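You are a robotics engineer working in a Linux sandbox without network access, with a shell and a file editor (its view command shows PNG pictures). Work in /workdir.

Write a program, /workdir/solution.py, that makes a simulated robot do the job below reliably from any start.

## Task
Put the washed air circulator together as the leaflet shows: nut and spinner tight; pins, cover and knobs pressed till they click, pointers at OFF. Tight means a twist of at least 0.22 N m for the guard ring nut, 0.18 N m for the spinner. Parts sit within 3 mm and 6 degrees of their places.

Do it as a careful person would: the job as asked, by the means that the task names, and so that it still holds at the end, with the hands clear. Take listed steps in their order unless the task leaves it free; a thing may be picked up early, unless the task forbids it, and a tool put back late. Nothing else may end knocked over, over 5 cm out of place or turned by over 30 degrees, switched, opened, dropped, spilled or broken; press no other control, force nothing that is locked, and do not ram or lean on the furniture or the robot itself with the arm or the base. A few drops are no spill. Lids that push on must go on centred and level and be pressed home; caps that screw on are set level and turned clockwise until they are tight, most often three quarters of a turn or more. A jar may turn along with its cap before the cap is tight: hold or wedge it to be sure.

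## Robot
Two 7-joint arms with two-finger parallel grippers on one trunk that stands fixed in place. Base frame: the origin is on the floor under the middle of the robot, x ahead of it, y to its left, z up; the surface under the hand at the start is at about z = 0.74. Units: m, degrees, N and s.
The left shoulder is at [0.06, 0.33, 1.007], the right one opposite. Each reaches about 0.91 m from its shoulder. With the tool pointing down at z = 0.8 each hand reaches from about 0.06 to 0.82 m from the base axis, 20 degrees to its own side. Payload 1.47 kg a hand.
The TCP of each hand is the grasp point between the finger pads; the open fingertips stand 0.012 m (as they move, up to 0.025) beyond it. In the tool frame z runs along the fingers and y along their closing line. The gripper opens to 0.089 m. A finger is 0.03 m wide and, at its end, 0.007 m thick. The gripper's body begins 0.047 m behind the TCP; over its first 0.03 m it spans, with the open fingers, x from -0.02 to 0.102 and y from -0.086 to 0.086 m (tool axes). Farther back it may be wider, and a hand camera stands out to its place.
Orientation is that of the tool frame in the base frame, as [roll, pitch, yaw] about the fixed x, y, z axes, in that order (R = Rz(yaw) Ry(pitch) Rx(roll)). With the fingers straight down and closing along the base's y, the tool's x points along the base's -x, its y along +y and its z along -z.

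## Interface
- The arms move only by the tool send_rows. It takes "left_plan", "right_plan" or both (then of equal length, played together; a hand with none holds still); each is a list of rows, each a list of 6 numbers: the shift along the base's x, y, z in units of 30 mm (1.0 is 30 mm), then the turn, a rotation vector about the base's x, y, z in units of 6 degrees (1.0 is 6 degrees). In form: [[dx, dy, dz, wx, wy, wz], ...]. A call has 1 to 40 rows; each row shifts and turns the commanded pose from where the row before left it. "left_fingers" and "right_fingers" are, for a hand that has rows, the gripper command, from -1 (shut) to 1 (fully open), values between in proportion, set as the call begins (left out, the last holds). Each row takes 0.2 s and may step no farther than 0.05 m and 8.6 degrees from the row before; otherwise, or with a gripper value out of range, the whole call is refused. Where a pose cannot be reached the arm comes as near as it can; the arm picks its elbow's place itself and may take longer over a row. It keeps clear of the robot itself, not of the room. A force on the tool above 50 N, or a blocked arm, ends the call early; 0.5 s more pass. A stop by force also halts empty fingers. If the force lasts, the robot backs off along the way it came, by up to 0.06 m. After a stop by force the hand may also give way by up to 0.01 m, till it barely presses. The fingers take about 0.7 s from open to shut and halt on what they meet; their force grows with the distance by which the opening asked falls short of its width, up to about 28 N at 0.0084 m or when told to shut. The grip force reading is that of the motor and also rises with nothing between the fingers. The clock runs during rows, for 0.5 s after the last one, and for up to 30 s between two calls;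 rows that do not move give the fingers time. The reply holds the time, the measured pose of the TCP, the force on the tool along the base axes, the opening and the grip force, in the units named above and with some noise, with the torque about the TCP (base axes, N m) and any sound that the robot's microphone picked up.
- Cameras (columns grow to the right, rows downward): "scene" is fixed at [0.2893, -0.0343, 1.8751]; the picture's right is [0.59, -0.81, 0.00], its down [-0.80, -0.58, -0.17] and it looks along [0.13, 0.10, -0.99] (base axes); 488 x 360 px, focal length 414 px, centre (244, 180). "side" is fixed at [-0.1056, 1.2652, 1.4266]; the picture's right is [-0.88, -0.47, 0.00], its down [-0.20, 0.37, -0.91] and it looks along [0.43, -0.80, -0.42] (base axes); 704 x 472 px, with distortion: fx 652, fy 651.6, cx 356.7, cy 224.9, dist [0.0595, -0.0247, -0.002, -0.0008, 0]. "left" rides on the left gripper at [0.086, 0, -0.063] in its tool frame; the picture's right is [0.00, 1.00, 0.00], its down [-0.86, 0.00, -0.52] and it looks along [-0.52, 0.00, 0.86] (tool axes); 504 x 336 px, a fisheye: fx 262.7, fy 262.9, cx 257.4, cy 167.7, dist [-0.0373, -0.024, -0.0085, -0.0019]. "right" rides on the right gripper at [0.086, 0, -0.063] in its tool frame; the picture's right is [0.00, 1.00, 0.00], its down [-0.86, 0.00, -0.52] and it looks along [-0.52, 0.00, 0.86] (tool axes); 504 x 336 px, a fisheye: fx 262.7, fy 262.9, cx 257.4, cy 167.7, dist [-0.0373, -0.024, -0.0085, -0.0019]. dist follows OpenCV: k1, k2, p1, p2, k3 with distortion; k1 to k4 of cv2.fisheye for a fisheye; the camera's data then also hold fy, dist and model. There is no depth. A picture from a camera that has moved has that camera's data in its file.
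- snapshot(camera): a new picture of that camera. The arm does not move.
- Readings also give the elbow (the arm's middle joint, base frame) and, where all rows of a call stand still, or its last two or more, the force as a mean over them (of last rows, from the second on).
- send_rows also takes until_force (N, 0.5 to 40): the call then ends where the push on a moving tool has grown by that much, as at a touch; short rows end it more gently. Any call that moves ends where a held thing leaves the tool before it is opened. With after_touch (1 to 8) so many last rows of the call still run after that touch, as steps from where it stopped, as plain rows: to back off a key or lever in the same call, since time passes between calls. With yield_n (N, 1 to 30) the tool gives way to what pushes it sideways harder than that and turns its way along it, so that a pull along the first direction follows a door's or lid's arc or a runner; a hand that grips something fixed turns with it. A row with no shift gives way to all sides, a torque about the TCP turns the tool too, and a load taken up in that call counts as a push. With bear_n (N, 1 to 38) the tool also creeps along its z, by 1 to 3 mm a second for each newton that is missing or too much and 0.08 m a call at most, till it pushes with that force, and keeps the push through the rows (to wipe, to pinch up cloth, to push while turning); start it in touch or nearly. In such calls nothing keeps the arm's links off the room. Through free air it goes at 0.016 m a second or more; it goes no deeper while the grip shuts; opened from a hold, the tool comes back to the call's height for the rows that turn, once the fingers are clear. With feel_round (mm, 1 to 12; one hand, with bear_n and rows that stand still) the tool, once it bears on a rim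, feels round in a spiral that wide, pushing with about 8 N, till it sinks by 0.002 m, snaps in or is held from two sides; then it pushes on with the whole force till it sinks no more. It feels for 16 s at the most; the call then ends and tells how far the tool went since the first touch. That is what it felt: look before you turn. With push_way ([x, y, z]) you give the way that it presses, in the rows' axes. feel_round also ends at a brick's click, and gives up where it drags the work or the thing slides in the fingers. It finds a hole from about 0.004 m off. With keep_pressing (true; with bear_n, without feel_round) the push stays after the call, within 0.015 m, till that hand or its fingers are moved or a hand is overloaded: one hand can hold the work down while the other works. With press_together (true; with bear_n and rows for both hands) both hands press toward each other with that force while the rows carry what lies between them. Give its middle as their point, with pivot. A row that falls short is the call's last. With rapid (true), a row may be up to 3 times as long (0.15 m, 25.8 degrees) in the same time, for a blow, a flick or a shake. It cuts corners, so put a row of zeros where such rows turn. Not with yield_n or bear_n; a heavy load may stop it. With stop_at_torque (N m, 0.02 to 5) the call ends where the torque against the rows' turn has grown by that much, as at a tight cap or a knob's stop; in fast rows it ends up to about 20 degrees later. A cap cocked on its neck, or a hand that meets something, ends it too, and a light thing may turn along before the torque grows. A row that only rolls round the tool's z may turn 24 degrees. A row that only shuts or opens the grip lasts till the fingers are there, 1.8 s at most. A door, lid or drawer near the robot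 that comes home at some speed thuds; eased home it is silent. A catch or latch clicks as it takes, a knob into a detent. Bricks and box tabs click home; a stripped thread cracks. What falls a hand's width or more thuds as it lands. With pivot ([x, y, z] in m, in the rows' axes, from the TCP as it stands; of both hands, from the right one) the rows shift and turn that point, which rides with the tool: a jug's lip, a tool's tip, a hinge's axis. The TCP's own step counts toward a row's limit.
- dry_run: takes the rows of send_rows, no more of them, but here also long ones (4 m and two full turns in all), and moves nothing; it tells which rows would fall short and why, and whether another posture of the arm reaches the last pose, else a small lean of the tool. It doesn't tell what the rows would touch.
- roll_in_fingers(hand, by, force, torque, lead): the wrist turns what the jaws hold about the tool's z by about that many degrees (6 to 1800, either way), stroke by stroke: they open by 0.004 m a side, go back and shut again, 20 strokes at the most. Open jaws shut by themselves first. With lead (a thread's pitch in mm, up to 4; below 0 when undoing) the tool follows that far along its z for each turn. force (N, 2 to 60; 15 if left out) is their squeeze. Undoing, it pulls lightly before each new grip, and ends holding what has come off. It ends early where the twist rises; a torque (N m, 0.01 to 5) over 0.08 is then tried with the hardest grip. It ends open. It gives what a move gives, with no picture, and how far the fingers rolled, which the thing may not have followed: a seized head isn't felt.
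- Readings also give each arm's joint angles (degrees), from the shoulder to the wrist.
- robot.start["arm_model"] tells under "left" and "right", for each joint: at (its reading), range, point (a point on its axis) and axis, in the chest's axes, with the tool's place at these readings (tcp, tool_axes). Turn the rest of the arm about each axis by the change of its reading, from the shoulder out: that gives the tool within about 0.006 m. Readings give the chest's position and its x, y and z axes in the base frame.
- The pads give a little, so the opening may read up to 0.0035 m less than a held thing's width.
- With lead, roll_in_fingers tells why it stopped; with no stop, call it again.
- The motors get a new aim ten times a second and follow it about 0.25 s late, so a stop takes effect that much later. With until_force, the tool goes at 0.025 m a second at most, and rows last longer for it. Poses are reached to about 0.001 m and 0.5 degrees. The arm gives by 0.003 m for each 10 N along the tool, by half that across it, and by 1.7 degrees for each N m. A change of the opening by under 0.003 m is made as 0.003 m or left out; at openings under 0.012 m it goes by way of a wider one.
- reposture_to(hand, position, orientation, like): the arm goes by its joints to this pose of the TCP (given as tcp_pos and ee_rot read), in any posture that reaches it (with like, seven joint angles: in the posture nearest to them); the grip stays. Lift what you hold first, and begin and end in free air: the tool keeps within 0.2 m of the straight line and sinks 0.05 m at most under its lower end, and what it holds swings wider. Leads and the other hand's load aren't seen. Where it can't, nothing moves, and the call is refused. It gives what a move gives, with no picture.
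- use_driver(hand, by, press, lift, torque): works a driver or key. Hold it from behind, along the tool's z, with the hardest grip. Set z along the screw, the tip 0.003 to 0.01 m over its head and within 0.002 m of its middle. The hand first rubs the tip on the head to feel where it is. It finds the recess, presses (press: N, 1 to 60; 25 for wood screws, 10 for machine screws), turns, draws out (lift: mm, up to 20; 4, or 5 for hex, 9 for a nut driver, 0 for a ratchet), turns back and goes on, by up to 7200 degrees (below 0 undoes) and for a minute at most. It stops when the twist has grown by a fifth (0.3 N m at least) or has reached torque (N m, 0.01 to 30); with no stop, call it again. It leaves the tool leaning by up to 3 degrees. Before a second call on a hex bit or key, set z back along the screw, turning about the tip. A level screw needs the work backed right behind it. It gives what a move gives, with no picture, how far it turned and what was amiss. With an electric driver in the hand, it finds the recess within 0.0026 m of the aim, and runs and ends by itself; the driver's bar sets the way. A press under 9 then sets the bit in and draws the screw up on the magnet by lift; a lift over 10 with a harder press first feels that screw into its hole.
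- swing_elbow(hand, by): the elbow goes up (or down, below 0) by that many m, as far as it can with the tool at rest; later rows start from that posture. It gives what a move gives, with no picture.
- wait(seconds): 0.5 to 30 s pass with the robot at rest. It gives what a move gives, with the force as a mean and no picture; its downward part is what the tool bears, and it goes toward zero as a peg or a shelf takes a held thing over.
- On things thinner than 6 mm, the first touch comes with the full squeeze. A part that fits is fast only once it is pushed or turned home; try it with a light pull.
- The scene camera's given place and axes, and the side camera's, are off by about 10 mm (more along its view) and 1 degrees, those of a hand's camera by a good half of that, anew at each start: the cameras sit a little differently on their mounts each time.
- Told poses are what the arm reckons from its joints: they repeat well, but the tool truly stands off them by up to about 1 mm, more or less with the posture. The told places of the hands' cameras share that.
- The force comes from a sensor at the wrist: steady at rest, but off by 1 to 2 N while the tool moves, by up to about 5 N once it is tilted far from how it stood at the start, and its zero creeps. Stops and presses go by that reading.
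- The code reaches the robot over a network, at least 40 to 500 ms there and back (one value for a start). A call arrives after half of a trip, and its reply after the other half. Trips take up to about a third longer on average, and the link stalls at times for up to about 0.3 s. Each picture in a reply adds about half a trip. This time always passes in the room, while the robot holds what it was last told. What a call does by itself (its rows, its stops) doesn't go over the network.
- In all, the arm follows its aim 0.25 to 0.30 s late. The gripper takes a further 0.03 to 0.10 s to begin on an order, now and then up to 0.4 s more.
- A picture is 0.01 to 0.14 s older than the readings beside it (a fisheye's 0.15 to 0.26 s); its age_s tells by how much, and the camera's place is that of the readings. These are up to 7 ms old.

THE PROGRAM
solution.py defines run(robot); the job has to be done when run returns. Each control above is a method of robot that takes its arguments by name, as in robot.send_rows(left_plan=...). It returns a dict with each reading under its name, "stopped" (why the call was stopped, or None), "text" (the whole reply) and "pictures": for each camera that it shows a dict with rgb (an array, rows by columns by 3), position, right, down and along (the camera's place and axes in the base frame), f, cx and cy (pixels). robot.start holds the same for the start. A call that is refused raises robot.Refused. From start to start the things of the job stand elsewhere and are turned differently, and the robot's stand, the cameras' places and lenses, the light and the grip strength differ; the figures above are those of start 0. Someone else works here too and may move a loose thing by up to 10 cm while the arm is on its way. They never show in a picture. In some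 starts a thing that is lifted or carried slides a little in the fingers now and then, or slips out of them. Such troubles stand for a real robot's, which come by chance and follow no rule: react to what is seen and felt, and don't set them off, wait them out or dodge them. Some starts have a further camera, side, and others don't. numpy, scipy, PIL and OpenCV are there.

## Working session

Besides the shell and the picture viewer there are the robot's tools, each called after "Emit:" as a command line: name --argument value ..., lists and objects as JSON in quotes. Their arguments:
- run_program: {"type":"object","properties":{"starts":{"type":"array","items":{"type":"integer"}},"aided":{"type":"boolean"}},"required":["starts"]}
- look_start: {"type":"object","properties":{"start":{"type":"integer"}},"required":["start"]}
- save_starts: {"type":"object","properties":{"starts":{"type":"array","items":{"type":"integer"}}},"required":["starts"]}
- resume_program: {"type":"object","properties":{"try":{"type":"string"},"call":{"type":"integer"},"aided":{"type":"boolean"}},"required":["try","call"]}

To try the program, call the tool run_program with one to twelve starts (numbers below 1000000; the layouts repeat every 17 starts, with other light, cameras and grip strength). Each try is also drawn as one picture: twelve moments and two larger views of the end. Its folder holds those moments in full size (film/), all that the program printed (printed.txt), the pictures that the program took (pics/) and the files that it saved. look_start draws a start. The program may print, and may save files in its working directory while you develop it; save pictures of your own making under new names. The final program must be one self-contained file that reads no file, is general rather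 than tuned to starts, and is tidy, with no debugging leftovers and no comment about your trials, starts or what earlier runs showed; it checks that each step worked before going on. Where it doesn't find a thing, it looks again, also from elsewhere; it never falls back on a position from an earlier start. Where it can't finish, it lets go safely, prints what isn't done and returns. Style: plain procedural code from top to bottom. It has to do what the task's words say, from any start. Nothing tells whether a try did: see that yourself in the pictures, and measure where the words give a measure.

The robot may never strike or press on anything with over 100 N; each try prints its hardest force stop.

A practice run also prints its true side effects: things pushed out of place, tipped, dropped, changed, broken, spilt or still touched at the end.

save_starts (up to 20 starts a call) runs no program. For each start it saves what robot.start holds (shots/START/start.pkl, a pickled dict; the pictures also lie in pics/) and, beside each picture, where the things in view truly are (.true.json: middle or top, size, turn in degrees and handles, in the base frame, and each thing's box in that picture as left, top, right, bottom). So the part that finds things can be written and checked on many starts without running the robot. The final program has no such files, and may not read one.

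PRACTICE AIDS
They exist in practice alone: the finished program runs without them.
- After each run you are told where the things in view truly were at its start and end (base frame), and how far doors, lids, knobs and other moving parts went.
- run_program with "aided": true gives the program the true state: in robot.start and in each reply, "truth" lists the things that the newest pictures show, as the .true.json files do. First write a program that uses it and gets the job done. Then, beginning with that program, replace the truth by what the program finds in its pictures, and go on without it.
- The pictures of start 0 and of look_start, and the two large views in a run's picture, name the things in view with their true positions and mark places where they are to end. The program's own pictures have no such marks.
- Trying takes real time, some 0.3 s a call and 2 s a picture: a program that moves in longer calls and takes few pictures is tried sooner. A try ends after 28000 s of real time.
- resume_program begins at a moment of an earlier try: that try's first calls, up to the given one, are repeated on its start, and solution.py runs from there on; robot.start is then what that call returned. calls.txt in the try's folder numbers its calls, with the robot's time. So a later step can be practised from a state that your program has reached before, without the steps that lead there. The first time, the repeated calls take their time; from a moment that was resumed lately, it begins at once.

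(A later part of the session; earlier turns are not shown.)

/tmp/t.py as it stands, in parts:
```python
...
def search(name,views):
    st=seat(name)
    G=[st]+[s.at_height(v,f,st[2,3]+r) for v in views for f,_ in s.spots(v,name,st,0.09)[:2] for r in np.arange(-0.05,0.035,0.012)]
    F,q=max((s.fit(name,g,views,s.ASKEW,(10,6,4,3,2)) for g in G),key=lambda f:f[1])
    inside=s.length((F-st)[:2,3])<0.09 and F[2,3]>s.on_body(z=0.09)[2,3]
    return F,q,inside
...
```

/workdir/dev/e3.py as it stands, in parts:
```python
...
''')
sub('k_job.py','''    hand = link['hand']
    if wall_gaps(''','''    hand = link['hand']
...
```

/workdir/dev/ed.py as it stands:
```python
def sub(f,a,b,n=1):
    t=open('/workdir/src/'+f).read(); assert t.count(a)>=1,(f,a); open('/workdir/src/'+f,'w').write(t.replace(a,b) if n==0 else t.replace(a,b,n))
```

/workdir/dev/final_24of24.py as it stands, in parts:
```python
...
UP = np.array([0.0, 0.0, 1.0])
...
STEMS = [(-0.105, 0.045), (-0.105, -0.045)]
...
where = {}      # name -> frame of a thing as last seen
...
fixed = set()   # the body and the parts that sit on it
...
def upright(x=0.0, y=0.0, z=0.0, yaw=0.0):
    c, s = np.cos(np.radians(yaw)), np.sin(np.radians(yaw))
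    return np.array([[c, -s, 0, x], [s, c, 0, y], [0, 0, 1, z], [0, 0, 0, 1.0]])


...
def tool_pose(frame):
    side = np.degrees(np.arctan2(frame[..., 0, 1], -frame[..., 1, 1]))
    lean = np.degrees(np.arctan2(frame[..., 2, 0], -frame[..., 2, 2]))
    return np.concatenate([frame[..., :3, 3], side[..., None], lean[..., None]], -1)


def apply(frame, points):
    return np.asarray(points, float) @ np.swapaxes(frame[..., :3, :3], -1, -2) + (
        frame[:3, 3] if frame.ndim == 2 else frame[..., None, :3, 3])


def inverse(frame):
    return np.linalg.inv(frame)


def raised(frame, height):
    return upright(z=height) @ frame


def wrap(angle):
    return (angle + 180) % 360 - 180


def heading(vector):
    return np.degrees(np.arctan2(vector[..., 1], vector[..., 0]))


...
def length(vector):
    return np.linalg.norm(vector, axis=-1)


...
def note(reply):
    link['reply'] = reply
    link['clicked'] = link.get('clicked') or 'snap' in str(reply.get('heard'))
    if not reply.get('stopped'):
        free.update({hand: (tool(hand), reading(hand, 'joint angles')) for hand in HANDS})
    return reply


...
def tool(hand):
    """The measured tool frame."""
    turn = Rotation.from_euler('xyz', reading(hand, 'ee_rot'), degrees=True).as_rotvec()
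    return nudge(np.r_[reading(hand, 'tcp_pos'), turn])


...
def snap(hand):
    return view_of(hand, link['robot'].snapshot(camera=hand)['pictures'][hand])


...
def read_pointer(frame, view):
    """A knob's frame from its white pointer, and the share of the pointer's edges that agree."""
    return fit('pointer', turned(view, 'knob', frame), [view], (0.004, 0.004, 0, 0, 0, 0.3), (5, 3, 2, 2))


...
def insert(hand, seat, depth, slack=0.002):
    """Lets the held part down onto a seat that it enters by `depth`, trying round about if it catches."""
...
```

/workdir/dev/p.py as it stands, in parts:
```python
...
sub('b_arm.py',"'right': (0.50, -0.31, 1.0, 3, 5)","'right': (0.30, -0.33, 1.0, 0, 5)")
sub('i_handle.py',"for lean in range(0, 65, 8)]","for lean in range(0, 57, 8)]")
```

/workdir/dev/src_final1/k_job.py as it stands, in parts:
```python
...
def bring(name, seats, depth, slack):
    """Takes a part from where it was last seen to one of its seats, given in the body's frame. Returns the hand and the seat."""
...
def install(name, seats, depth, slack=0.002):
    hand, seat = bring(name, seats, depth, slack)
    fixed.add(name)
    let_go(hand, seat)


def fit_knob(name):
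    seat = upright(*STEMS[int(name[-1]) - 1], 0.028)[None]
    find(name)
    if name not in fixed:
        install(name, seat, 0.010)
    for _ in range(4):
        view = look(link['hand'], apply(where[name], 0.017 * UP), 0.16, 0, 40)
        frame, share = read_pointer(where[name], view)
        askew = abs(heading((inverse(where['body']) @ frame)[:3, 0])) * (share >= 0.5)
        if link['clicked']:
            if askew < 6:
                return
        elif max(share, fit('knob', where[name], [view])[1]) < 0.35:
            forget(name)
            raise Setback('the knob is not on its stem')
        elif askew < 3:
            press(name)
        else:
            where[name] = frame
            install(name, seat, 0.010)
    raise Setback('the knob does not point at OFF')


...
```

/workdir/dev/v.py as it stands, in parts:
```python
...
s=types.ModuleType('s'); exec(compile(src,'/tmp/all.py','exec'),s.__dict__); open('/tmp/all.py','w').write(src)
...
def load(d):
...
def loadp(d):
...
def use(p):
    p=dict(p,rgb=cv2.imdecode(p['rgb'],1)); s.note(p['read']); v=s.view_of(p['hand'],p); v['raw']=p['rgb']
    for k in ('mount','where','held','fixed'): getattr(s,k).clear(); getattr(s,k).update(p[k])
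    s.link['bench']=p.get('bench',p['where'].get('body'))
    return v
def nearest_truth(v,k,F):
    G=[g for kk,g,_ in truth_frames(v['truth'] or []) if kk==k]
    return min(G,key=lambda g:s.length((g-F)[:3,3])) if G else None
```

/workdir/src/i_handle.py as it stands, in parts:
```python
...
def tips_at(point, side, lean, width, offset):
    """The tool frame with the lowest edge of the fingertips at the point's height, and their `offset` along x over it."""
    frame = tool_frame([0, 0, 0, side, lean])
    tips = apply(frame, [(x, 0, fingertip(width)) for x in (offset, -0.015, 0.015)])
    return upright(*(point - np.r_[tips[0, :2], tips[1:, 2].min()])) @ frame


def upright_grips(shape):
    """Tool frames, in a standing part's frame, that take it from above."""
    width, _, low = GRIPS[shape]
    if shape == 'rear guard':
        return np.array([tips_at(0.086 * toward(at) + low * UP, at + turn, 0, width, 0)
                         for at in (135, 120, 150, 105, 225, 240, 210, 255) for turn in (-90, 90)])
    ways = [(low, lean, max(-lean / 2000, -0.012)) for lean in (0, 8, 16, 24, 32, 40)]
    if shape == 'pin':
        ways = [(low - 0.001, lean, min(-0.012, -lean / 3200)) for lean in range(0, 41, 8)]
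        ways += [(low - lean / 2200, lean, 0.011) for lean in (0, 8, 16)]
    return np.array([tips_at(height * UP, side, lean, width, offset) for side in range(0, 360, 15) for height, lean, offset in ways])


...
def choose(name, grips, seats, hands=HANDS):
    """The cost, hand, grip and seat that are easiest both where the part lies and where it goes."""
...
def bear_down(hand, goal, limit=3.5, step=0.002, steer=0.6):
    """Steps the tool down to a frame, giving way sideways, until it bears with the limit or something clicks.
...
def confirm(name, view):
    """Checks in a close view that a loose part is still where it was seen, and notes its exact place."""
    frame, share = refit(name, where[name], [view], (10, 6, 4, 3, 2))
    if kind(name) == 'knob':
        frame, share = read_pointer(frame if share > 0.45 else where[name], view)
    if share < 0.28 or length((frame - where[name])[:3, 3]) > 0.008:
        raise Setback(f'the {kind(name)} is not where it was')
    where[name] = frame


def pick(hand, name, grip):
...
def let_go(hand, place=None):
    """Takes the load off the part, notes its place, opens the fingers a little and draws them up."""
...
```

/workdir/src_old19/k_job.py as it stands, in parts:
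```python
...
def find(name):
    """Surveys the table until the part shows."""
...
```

```bash
cd /workdir; python - <<'E'
import glob,re,numpy as np
errs=[];F=[];re2=0
for f in sorted(glob.glob('runs/0[3-6]*/log.txt')):
    L=open(f).read().split('\n'); body=None; state=0
    for i,l in enumerate(L):
        m=re.search(r'fit body .* yaw (-?[\d.]+)/',l)
        if m: body=float(m[1])
        if '> let_go' in l and state==1: state=2
        if '> install knob' in l: state=1
        m=re.search(r'fit pointer .*share ([\d.]+) .*0\.77[56]\] yaw (-?[\d.]+)/(-?\d+)',l)
        if m and state==2 and body is not None: errs.append(((float(m[2])-body+180)%360-180,f[5:-8])); state=0
        if '> press knob' in l: state=5; top=0
        m=re.search(r'F \[.*, (-?[\d.]+)\]',l)
        if state==5 and m:
            top=max(top,float(m[1]))
            if 'snap' in l: F.append(top); state=0
e=np.array([x[0] for x in errs]); print(len(e),{int(k):int((abs(e)==k).sum()) for k in np.unique(abs(e))},[x for x in errs if abs(x[0])>2])
print(len(F),np.percentile(F,[0,10,25,50,75,90,97,100]))
E
cat dev/v.py
```

```text
224 {0: 116, 1: 74, 2: 17, 3: 5, 4: 2, 7: 1, 9: 2, 10: 1, 11: 1, 12: 2, 13: 2, 15: 1} [(-3.0, '030_start34'), (-12.0, '030_start43'), (11.0, '030_start48'), (-4.0, '034_start39'), (-3.0, '034_start52'), (-4.0, '035_start100'), (13.0, '035_start107'), (3.0, '035_start108'), (-3.0, '035_start111'), (7.0, '038_start149'), (13.0, '040_start170'), (9.0, '040_start171'), (9.0, '051_start190'), (-12.0, '051_start193'), (-10.0, '051_start195'), (3.0, '051_start196'), (15.0, '051_start199')]
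212 [15.5  19.6  21.9  25.25 28.7  30.59 37.51 37.77]
import sys,pickle,glob,types,time,json,os
import numpy as np,cv2
src=''.join(open(f).read() for f in sorted(glob.glob('/workdir/src/[a-z]_*.py')))
s=types.ModuleType('s'); exec(compile(src,'/tmp/all.py','exec'),s.__dict__); open('/tmp/all.py','w').write(src)
np.set_printoptions(precision=2,suppress=True,linewidth=200)
def load(d):
    P=pickle.load(open(d+'/snaps.pkl','rb')); S=int(d.rstrip('/').split('start')[-1])
    st=pickle.load(open(f'/workdir/shots/{S%17}/start.pkl','rb')); s.link['robot']=types.SimpleNamespace(start=st)
    V={}
    for n,p in P.items():
        h=p.get('hand','right'); s.note(p['read']); V[n]=s.view_of(h,p); V[n]['raw']=p['rgb']
    for h in s.HANDS: s.mount[h]=np.zeros(6)
    s.where.clear()
    return V
def overlay(v,name,frame,size=420,window=2,pad=8):
    pts,pix,ac,n=s.match(v,name,frame,window)
    tc=s.inverse(s.eye(v))@frame
    allp=s.edges(s.kind(name),s.inverse(tc)[:3,3])[0]; allp=allp[s.in_sight(v,s.apply(frame,allp))]
    if len(allp)<2: return np.zeros((size,size,3),np.uint8)
    U=s.project(v,s.apply(tc,allp)); u=s.project(v,s.apply(tc,pts))
    lo,hi=U.min(0)-pad,U.max(0)+pad; k=min(size/(hi-lo).max(),9); lo=(lo+hi)/2-size/k/2
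    im=cv2.warpAffine(v['rgb'],np.array([[k,0,-lo[0]*k],[0,k,-lo[1]*k]]),(size,size),flags=cv2.INTER_CUBIC)
    im=np.clip(im*min(2.0,235/max(np.percentile(im,99),1)),0,255).astype(np.uint8)
    for a in U: cv2.circle(im,tuple(np.round((a-lo)*k).astype(int)),1,(255,0,255),-1)
    for a,b in zip(u,pix): cv2.circle(im,tuple(np.round((a-lo)*k).astype(int)),1,(255,0,0) if np.linalg.norm(a-b)>0.8 else (0,255,0),-1)
    return np.ascontiguousarray(im[::-1,::-1])
def label(im,t): cv2.putText(im,str(t),(4,im.shape[0]-6),0,0.5,(255,255,0),1); return im
def sheet(ims,f='/tmp/a.png',w=4):
    ims=list(ims)
    while len(ims)%w: ims.append(np.zeros_like(ims[0]))
    cv2.imwrite(f,np.vstack([np.hstack(ims[i:i+w]) for i in range(0,len(ims),w)])[...,::-1])
def xyw(F): return np.r_[F[:3,3]*1000,s.heading(F[:3,0])]
from scipy.spatial.transform import Rotation
NAMES={'fan body':'body','rear guard':'rear guard','fan impeller':'impeller','front guard':'front guard','guard ring nut':'nut','spinner':'spinner','centre cover':'cover','locking pin':'pin','control knob':'knob','guard tray':'tray','blade tray':'tray'}
def truth_frames(T):
    out=[]
    for t in T:
        k=NAMES.get(t['name'])
        if not k: continue
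        c=np.array(t['centre'],float); yaw=t['yaw']+90; z=t['foot_top_z'][0]
        off={'body':0.025,'rear guard':-0.0043,'front guard':0.009}.get(k,0)
        F=s.upright(c[0],c[1],z,yaw)@s.upright(off)
        if k=='pin' and t['tilt']>45:
            F=s.upright(*c,t['yaw'])@s.nudge(np.r_[0,0,0,0,np.radians(t['tilt']),0])@s.upright(z=-0.0135)
        out.append((k,F,t))
    return out
def calibrate(V,hands='LR'):
    for H in hands:
        vs=[V[f'{H}cal{i}'] for i in range(6)]
        B=[F for k,F,t in truth_frames(vs[2]['truth']) if k=='body'][0]
        F,q=s.fit('body',B,vs,s.FLAT,(20,14,9,6,4,3,2,2),calibrate=True); s.where['body']=F
def loadp(d):
    if not os.path.exists(d): d=glob.glob('/workdir/runs/%03d_start%s'%(int(d.split(':')[0]),d.split(':')[1]))[0]
    S=int(d.rstrip('/').split('start')[-1]); s.link['robot']=types.SimpleNamespace(start=pickle.load(open(f'/workdir/shots/{S%17}/start.pkl','rb')))
    P={}
    with open(d+'/snaps.pks','rb') as f:
        while True:
            try: p=pickle.load(f)
            except EOFError: break
            P[p['call']]=p
    return P
s.link["setbacks"]=0
def use(p):
    p=dict(p,rgb=cv2.imdecode(p['rgb'],1)); s.note(p['read']); v=s.view_of(p['hand'],p); v['raw']=p['rgb']
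    for k in ('mount','where','held','fixed'): getattr(s,k).clear(); getattr(s,k).update(p[k])
    s.link['bench']=p.get('bench',p['where'].get('body'))
    return v
def nearest_truth(v,k,F):
    G=[g for kk,g,_ in truth_frames(v['truth'] or []) if kk==k]
    return min(G,key=lambda g:s.length((g-F)[:3,3])) if G else None
```

```bash
cd /workdir/dev; cat > /tmp/inhand.py <<'E'
import sys; sys.path.insert(0,'/workdir/dev')
from v import *
rows=[]
for d in sorted(glob.glob('/workdir/runs/051_*')+glob.glob('/workdir/runs/061_*')+glob.glob('/workdir/runs/040_*')+glob.glob('/workdir/runs/030_start4[38]')+glob.glob('/workdir/runs/035_start107')):
    P=loadp(d)
    for c,p in P.items():
        h=p['hand']
        if h in p['held'] and p['held'][h][0].startswith('knob') and p['truth']:
            v=use(p); F=s.load(h); G=nearest_truth(v,'knob',F)
            if G is None or s.length((G-F)[:3,3])>0.02: continue
            if s.length(s.apply(s.inverse(s.where['body']),F[:3,3])[:2]-[-0.105,0])>0.05: continue
            f,q=s.read_pointer(F,v)
            y=lambda X:s.heading(X[:3,0])
            rows.append((s.wrap(y(G)-y(F)),s.wrap(y(f)-y(G)),q))
            if abs(rows[-1][0])>2.5 or abs(rows[-1][1])>2 or q<0.6: print(d[14:],c,'z %.4f'%F[2,3],'true-held %.1f read-true %.1f share %.2f'%rows[-1],'lean %.0f'%s.tool_pose(s.tool(h))[4])
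R=np.array(rows); print(len(R),R.mean(0),R.std(0),np.percentile(R[:,2],[0,5,25,50]))
E
python /tmp/inhand.py; cd ..; awk '/> install knob/{n++} n==1||n==2' runs/051_start199/log.txt | grep -A32 "> insert" | grep -v "fit body" | cut -c1-200 | head -60
```

```text
030_start43 177 z 0.7908 true-held -12.1 read-true 0.6 share 0.89 lean 8
030_start48 91 z 0.7888 true-held 10.5 read-true -1.0 share 1.00 lean 16
030_start48 135 z 0.7896 true-held 0.6 read-true -2.4 share 0.92 lean -0
035_start107 96 z 0.7893 true-held 13.0 read-true -1.0 share 0.90 lean -1
035_start107 104 z 0.7760 true-held 13.0 read-true -0.1 share 1.00 lean 0
040_start157 186 z 0.7897 true-held -0.2 read-true 1.1 share 0.59 lean 8
040_start157 194 z 0.7765 true-held -0.2 read-true 3.9 share 0.64 lean 8
040_start170 91 z 0.7896 true-held 13.0 read-true 0.5 share 0.95 lean 1
040_start170 99 z 0.7759 true-held 13.4 read-true -0.2 share 1.00 lean 1
040_start171 176 z 0.7894 true-held 9.4 read-true 0.1 share 0.93 lean -0
040_start174 92 z 0.7904 true-held 0.9 read-true 0.0 share 0.59 lean 8
040_start174 100 z 0.7763 true-held 0.9 read-true 2.7 share 0.68 lean 9
051_start190 188 z 0.7902 true-held 8.3 read-true 1.0 share 0.95 lean 16
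051_start190 241 z 0.7774 true-held -0.8 read-true 2.2 share 0.95 lean 0
051_start193 243 z 0.7680 true-held 0.0 read-true 2.5 share 0.75 lean 0
051_start193 246 z 0.7899 true-held -0.7 read-true 3.2 share 0.75 lean -0
051_start193 253 z 0.7773 true-held -0.7 read-true 2.6 share 0.75 lean -0
051_start195 189 z 0.7904 true-held -10.0 read-true 2.2 share 0.95 lean 0
051_start197 172 z 0.7900 true-held -0.0 read-true -2.8 share 0.80 lean 0
051_start199 169 z 0.7905 true-held 14.2 read-true 0.6 share 0.93 lean -0
051_start200 215 z 0.7764 true-held 0.9 read-true 2.2 share 0.91 lean 0
061_start220 100 z 0.7769 true-held -1.6 read-true 2.6 share 0.98 lean -0
061_start227 99 z 0.7904 true-held -2.7 read-true 0.5 share 0.84 lean 0
061_start227 195 z 0.7898 true-held 0.5 read-true 2.9 share 0.86 lean 8
061_start227 203 z 0.7766 true-held 0.0 read-true 2.0 share 0.91 lean 8
061_start239 101 z 0.7767 true-held 0.0 read-true -2.2 share 0.91 lean -0
061_start624 109 z 0.7894 true-held -3.1 read-true 2.3 share 0.98 lean 8
140 [0.32 0.34 0.94] [3.26 1.13 0.09] [0.59 0.75 0.91 0.97]
 149.4 #89     > insert left 0.01 0.002
 151.3 #90      . send l 5  (0.5263 -0.0799 0.8948 s15 l-0) F [0.0, 0.0, 0.0] Tz 0.0 o 0.026 q3 -0 q7 56 q5 0 q6 64 ey 0.195  
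 152.8 #91      . repo l 0  (0.5644 0.1353 0.8935 s15 l-0) F [-0.3, -0.1, -0.5] Tz -0.01 o 0.026 q3 0 q7 36 q5 -0 q6 56 ey 0.281  
 154.3 #92      . send l 4  (0.5645 0.1337 0.8205 s15 l-0) F [-0.1, 0.0, -0.2] Tz -0.01 o 0.026 q3 0 q7 36 q5 -0 q6 45 ey 0.270  
 154.3 #92      > regard left
 154.3 #93       fit pointer moved [ 0.  -0.1  0.5] share 0.84 err [-0.6  0.1 -0.3] true [0.565, 0.134, 0.799] yaw -90.0/-90 tilt 0/0
 154.3 #93       fit pointer moved [ 0.  -0.1  4.5] share 0.84 err [-0.6  0.1 -0.3] true [0.565, 0.134, 0.799] yaw -90.0/-90 tilt 0/0
 154.3 #93       fit pointer moved [ 0.3 -1.2  4.7] share 0.55 err [-0.2 -1.  -4.2] true [0.565, 0.134, 0.799] yaw -90.0/-90 tilt 0/0
 154.3 #93        in hand [ 0.1 -0.5 30.6] err [-0.6  0.2 -0.9] true [0.565, 0.134, 0.799] yaw -90.0/-90 tilt 0/0
 156.2 #94      . send l 3 {'until_force': 6} (0.5646 0.1344 0.8118 s15 l-0) F [0.24, 0.02, -0.13] Tz 0.0 o 0.026 q3 0 q7 36 q5 -0 q6 44 ey 0.269  
 157.4 #95      . send l 2  (0.5650 0.1343 0.8129 s15 l-0) F [0.2, 0.3, 0.1] Tz 0.0 o 0.026 q3 0 q7 36 q5 -0 q6 44 ey 0.269  
 158.5 #96      . send l 2  (0.5650 0.1344 0.8127 s15 l-0) F [0.15, 0.23, 0.0] Tz 0.0 o 0.026 q3 0 q7 36 q5 -0 q6 44 ey 0.269  
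 159.7 #97      . send l 2  (0.5644 0.1346 0.8102 s15 l-0) F [0.1, 0.2, 0.0] Tz -0.01 o 0.026 q3 0 q7 36 q5 -0 q6 44 ey 0.269  
 160.8 #98      . send l 2  (0.5646 0.1346 0.8081 s15 l-0) F [-0.1, 0.2, 0.1] Tz 0.0 o 0.026 q3 0 q7 36 q5 -0 q6 44 ey 0.268  
 162.0 #99      . send l 2  (0.5645 0.1347 0.8069 s15 l-0) F [-0.6, 1.0, 1.9] Tz -0.01 o 0.026 q3 0 q7 36 q5 -0 q6 44 ey 0.268  
 163.2 #100      . send l 2  (0.5643 0.1351 0.8036 s15 l-0) F [1.0, -0.1, -0.2] Tz -0.01 o 0.026 q3 0 q7 36 q5 -0 q6 43 ey 0.268  
 164.3 #101      . send l 2  (0.5640 0.1350 0.8017 s15 l-0) F [0.1, 0.0, 0.1] Tz -0.01 o 0.026 q3 0 q7 36 q5 -0 q6 43 ey 0.267  
 165.5 #102      . send l 2  (0.5641 0.1350 0.7992 s15 l-0) F [-0.1, 0.2, 0.0] Tz 0.0 o 0.026 q3 0 q7 36 q5 -0 q6 43 ey 0.267  
 166.6 #103      . send l 2  (0.5649 0.1346 0.7983 s15 l-0) F [-4.0, 1.8, 4.5] Tz 0.0 o 0.026 q3 0 q7 36 q5 -0 q6 43 ey 0.266  
 166.6 #103    > let_go left
 167.8 #104     . send l 2  (0.5648 0.1347 0.7983 s15 l-0) F [-0.2, 0.4, 0.0] Tz 0.0 o 0.026 q3 0 q7 36 q5 -0 q6 42 ey 0.267  
 169.0 #105     . send l 1 {'left_fingers': -0.23423423423423417} (0.5648 0.1347 0.7983 s15 l-0) F [-0.2, 0.16, 0.08] Tz 0.0 o 0.0343 q3 0 q7 36 q5 -0 q6 42 ey 0.267  
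 170.9 #106     . send l 6  (0.5653 0.1346 0.8284 s15 l-0) F [-0.1, 0.2, 0.0] Tz -0.01 o 0.0343 q3 0 q7 36 q5 -0 q6 46 ey 0.271  
 172.2 #107   . send l 2  (0.5653 0.1344 0.8485 s15 l-0) F [-0.3, -0.3, 0.3] Tz 0.0 o 0.0343 q3 0 q7 36 q5 -0 q6 49 ey 0.274  
 174.4 #108   . repo l 0  (0.5231 0.1511 0.8481 s-17 l36) F [-0.7, 0.0, 0.0] Tz 0.02 o 0.0343 q3 -17 q7 -6 q5 16 q6 -13 ey 0.281  
 175.7 #109   . repo l 0  (0.5177 0.1536 0.8485 s-21 l40) F [-0.9, 0.4, 0.0] Tz 0.0 o 0.0343 q3 -7 q7 2 q5 -2 q6 -21 ey 0.293  
 176.9 #110   . send l 2  (0.5174 0.1520 0.8391 s-21 l40) F [-0.8, 0.8, -0.1] Tz -0.04 o 0.0343 q3 -6 q7 4 q5 -4 q6 -24 ey 0.290  
 178.2 #111   . send l 1 {'left_fingers': 1.0} (0.5174 0.1520 0.8391 s-21 l40) F [-0.56, 0.92, 0.1] Tz -0.05 o 0.0887 q3 -6 q7 4 q5 -4 q6 -24 ey 0.290  
 178.2 #112   fit pointer moved [0.6 0.1 0. ] share 1.00 err [0.  0.2 0.2] true [0.565, 0.135, 0.776] yaw -90.0/-90 tilt 0/0
 178.2 #112   fit knob moved [ 0.5 -0.1  0. ] share 0.83 err [-0.1  0.   0.2] true [0.565, 0.135, 0.776] yaw -90.0/-90 tilt 0/0
 178.2 #112   > press knob 1
 180.9 #113    . send l 6  (0.5212 0.1514 0.8428 s-21 l36) F [-0.32, 0.29, -0.37] Tz -0.03 o 0.0887 q3 -5 q7 6 q5 -7 q6 -15 ey 0.296  
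 180.9 #114    fit knob 1 moved [0.1 0.3 0. ] share 0.66 err [-0.5  0.4  0.2] true [0.565, 0.135, 0.776] yaw -90.0/-90 tilt 0/0
--
 259.6 #165     > insert right 0.01 0.002
 261.0 #166      . send r 3  (0.5270 -0.1452 0.8344 s-30 l-0) F [0.1, 0.0, 0.1] Tz 0.0 o 0.0269 q3 2 q7 52 q5 -1 q6 44 ey -0.283  
 262.8 #167      . repo r 0  (0.5646 0.0450 0.8342 s-30 l-0) F [0.1, 0.0, 0.3] Tz 0.0 o 0.026 q3 0 q7 67 q5 0 q6 57 ey -0.196  
 264.0 #168      . send r 2  (0.5657 0.0443 0.8210 s-30 l-0) F [0.3, 0.4, 0.6] Tz 0.0 o 0.026 q3 0 q7 67 q5 0 q6 56 ey -0.194  
 264.0 #168      > regard right
 264.0 #169       fit pointer moved [-0.1 -0.2 -3.6] share 0.34 err [-0.4  0.4 -3.8] true [0.565, 0.044, 0.799] yaw -76.0/-90 tilt 0/0
 264.0 #169       fit pointer moved [-0.1 -0.2  0.5] share 0.41 err [-0.4  0.4 -3.8] true [0.565, 0.044, 0.799] yaw -76.0/-90 tilt 0/0
 264.0 #169       fit pointer moved [-0. -0.  4.] share 0.34 err [-0.3  0.6 -4.3] true [0.565, 0.044, 0.799] yaw -76.0/-90 tilt 0/0
 264.0 #169        in hand [-0.9  0.4 34. ] err [-0.4  0.4 -3.8] true [0.565, 0.044, 0.799] yaw -76.0/-90 tilt 0/0
 265.8 #170      . send r 3 {'until_force': 6} (0.5650 0.0444 0.8144 s-30 l-0) F [0.11, 0.19, 0.18] Tz 0.0 o 0.026 q3 0 q7 66 q5 0 q6 55 ey -0.194  
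 267.0 #171      . send r 2  (0.5650 0.0445 0.8145 s-30 l-0) F [0.0, 0.3, 0.4] Tz 0.0 o 0.026 q3 0 q7 66 q5 0 q6 55 ey -0.194  
 268.1 #172      . send r 2  (0.5650 0.0445 0.8145 s-30 l-0) F [0.08, 0.16, 0.3] Tz 0.0 o 0.026 q3 0 q7 66 q5 0 q6 55 ey -0.194  
 269.3 #173      . send r 2  (0.5651 0.0446 0.8124 s-30 l-0) F [0.2, 0.2, 0.2] Tz 0.0 o 0.026 q3 0 q7 66 q5 0 q6 54 ey -0.193  
 270.5 #174      . send r 2  (0.5650 0.0447 0.8090 s-30 l-0) F [0.0, 0.1, 0.1] Tz 0.0 o 0.026 q3 0 q7 66 q5 0 q6 54 ey -0.193  
 271.6 #175      . send r 2  (0.5654 0.0447 0.8073 s-30 l-0) F [0.0, 0.1, 0.2] Tz 0.0 o 0.026 q3 0 q7 66 q5 0 q6 54 ey -0.192  
 272.8 #176      . send r 2  (0.5654 0.0447 0.8042 s-30 l-0) F [0.3, 0.2, 0.3] Tz 0.0 o 0.026 q3 0 q7 66 q5 0 q6 54 ey -0.192  
 273.9 #177      . send r 2  (0.5653 0.0446 0.8027 s-30 l-0) F [0.0, 0.2, 0.4] Tz 0.01 o 0.026 q3 0 q7 66 q5 0 q6 54 ey -0.191  
 275.1 #178      . send r 2  (0.5655 0.0449 0.7995 s-30 l-0) F [0.0, 0.3, 0.2] Tz 0.0 o 0.026 q3 0 q7 66 q5 0 q6 53 ey -0.191  
 275.1 #178    > let_go right
 276.3 #179     . send r 2  (0.5655 0.0449 0.7984 s-30 l-0) F [0.2, 0.2, 0.2] Tz 0.0 o 0.026 q3 0 q7 66 q5 0 q6 53 ey -0.191  
 277.4 #180     . send r 1 {'right_fingers': -0.23423423423423417} (0.5654 0.0449 0.7984 s-30 l-0) F [0.07, 0.24, 0.32] Tz 0.0 o 0.0343 q3 0 q7 66 q5 0 q6 53 ey -0.191  
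 279.4 #181     . send r 6  (0.5653 0.0449 0.8297 s-30 l-0) F [0.1, 0.2, 0.2] Tz -0.01 o 0.0343 q3 0 q7 66 q5 0 q6 57 ey -0.196  
 280.6 #182   . send r 2  (0.5654 0.0445 0.8490 s-30 l-0) F [0.1, -0.1, 0.3] Tz -0.01 o 0.0343 q3 0 q7 66 q5 0 q6 59 ey -0.200  
 282.9 #183   . repo r 0  (0.5276 0.0167 0.8496 s31 l37) F [-0.1, 0.6, 0.3] Tz -0.05 o 0.0343 q3 -15 q7 1 q5 9 q6 -8 ey -0.220  
 284.2 #184   . repo r 0  (0.5236 0.0150 0.8497 s37 l40) F [-0.1, 0.7, 0.3] Tz -0.04 o 0.0343 q3 1 q7 -2 q5 2 q6 -15 ey -0.244  
 285.3 #185   . send r 2  (0.5243 0.0152 0.8395 s37 l40) F [0.0, 0.7, 0.5] Tz -0.04 o 0.0343 q3 1 q7 -2 q5 2 q6 -16 ey -0.239  
```

```bash
cd /workdir/dev; cat > /tmp/facet.py <<'E'
import sys; sys.path.insert(0,'/workdir/dev')
from v import *
import collections
R=collections.defaultdict(list)
for d in sorted(glob.glob('/workdir/runs/0[3-6]*')):
    if not os.path.exists(d+'/snaps.pks') or not os.path.exists(d+'/log.txt') or '> fit_knob' not in open(d+'/log.txt').read(): continue
    P=loadp(d); last=None
    for c,p in P.items():
        h=p['hand']
        if h in p['held'] and p['held'][h][0].startswith('knob') and p['truth']:
            s.note(p['read']); F=s.tool(h)@p['held'][h][1]; G=nearest_truth(p,'knob',F)
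            if G is None or s.length((G-F)[:3,3])>0.02 or F[2,3]<0.785: continue
            y=lambda X:s.heading(X[:3,0]); side=s.tool_pose(s.tool(h))[3]
            R[int(round(s.wrap(side-y(F))/15))*15%180].append(round(s.wrap(y(G)-y(F)),1))
for k in sorted(R): e=np.array(R[k]); print(k,len(e),'rms %.1f'%np.sqrt((e**2).mean()),sorted(e[abs(e)>1.9]))
E
python /tmp/facet.py
```

```text
0 15 rms 4.3 [np.float64(-12.1), np.float64(-2.0), np.float64(2.3), np.float64(10.5)]
15 19 rms 0.8 [np.float64(-2.7)]
30 18 rms 3.7 [np.float64(8.3), np.float64(13.0)]
45 22 rms 1.1 [np.float64(-4.2)]
60 13 rms 2.9 [np.float64(-10.0)]
75 19 rms 0.6 []
90 4 rms 0.6 []
105 35 rms 1.2 [np.float64(-4.2), np.float64(-3.1), np.float64(-2.8)]
120 19 rms 3.5 [np.float64(7.6), np.float64(13.0)]
135 4 rms 1.6 [np.float64(2.5)]
150 32 rms 3.2 [np.float64(-2.8), np.float64(-2.0), np.float64(2.1), np.float64(9.4), np.float64(14.2)]
165 27 rms 1.1 [np.float64(-3.3), np.float64(-2.3), np.float64(-2.2), np.float64(-2.1)]
```

```bash
cd /workdir/dev; python - <<'E'
from ed import sub
sub('i_handle.py', '''    """Tool frames, in a standing part's frame, that take it from above."""''', '''    """Tool frames, in a standing part's frame, that take it from above; a knob between its ridges, where it does not roll."""''')
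sub('i_handle.py', '''    return np.array([tips_at(height * UP, side, lean, width, offset) for side in range(0, 360, 15) for height, lean, offset in ways])''',
'''    sides = range(15, 360, 30) if shape == 'knob' else range(0, 360, 15)
    return np.array([tips_at(height * UP, side, lean, width, offset) for side in sides for height, lean, offset in ways])''')
sub('k_job.py', '''def fit_knob(name):
    seat = upright(*STEMS[int(name[-1]) - 1], 0.028)[None]
    find(name)
    if name not in fixed:
        install(name, seat, 0.010)
''', '''def set_knob(name):
    """Puts a knob on its stem and, if it points at OFF, pushes it home while the fingers still keep it from turning."""
    hand, seat = bring(name, upright(*STEMS[int(name[-1]) - 1], 0.028)[None], 0.010, 0.002)
    fixed.add(name)
    frame, share = read_pointer(load(hand), snap(hand))
    if share > 0.5 and abs(heading((inverse(seat) @ frame)[:3, 0])) < 3:
        bear_down(hand, raised(tool(hand), -0.005), 36, 0.003)
    let_go(hand, seat)


def fit_knob(name):
    find(name)
    if name not in fixed:
        set_knob(name)
''')
sub('k_job.py', '''            where[name] = frame
            install(name, seat, 0.010)
''', '''            where[name] = frame
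            set_knob(name)
''')
E
cat > /tmp/cost.py <<'E'
import sys; sys.path.insert(0,'/workdir/dev')
from v import *
old=lambda: np.array([s.tips_at(0.005*s.UP,side,lean,0.0268,max(-lean/2000,-0.012)) for side in range(0,360,15) for lean in (0,8,16,24,32,40)])
rng=np.random.default_rng(0); seen=set()
for d in sorted(glob.glob('/workdir/runs/0[3456]*')):
    S=int(d.split('start')[1])%17
    if S in seen or not os.path.exists(d+'/snaps.pks'): continue
    P=loadp(d); ps=[p for p in P.values() if 'knob 1' in p['where'] and 'knob 2' in p['where'] and p['fixed']=={'body'} and not p['held']]
    if not ps: continue
    seen.add(S); use(ps[0]); out=[]
    for i,n in enumerate(('knob 1','knob 2')):
        seat=s.where['body']@s.upright(*s.STEMS[i],0.028)[None]; F=s.where[n]
        out.append('%.1f/%.1f'%(s.choose(n,old(),seat)[0],s.choose(n,s.upright_grips('knob'),seat)[0]))
        c=[]
        for k in range(6):
            s.where[n]=F@s.upright(yaw=rng.uniform(0,360)); c.append((s.choose(n,old(),seat)[0],s.choose(n,s.upright_grips('knob'),seat)[0]))
        s.where[n]=F; out.append('(any turn %.1f/%.1f)'%tuple(np.max(c,0)))
    print(S,*out,flush=True)
E
python /tmp/cost.py; cd ..; cat > dev/knobs_only.py <<'E'

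def fit_rear_guard(name):
    raise RuntimeError('stop')
dev_press=press
def press(name):
    print('fingertip press',name); dev_press(name)
E
sh dev/mk.sh dev/knobs_only.py
```

```text
0 0.5/0.5 (any turn 0.7/0.9) 0.8/0.8 (any turn 1.4/1.6)
1 0.0/0.0 (any turn 0.0/0.0) 0.0/0.0 (any turn 0.1/0.2)
3 0.7/0.7 (any turn 1.6/1.7) 0.4/0.5 (any turn 1.1/1.3)
7 0.7/0.7 (any turn 0.8/0.8) 0.0/0.0 (any turn 0.1/0.2)
8 0.0/0.0 (any turn 0.0/0.0) 0.2/0.2 (any turn 0.2/0.3)
9 0.3/0.3 (any turn 0.7/0.7) 0.1/0.1 (any turn 0.2/0.2)
11 0.0/0.0 (any turn 0.5/0.5) 0.0/0.0 (any turn 0.1/0.1)
13 0.0/0.0 (any turn 0.4/0.4) 0.1/0.2 (any turn 0.1/0.2)
14 0.6/0.6 (any turn 0.7/0.9) 0.2/0.3 (any turn 0.2/0.2)
15 0.2/0.2 (any turn 0.5/0.5) 0.0/0.0 (any turn 0.0/0.0)
16 1.2/1.2 (any turn 1.4/1.4) 0.1/0.1 (any turn 0.1/0.2)
5 0.3/0.5 (any turn 0.3/0.3) 0.0/0.0 (any turn 0.0/0.1)
2 0.5/0.5 (any turn 0.9/0.9) 0.2/0.2 (any turn 0.3/0.6)
4 6.4/6.4 (any turn 6.6/7.0) 0.6/0.6 (any turn 1.9/1.9)
6 0.0/0.0 (any turn 0.2/0.3) 0.2/0.2 (any turn 0.2/0.2)
10 0.0/0.0 (any turn 0.1/0.1) 0.0/0.0 (any turn 0.1/0.2)
12 0.1/0.1 (any turn 0.2/0.3) 0.0/0.0 (any turn 0.1/0.1)
```

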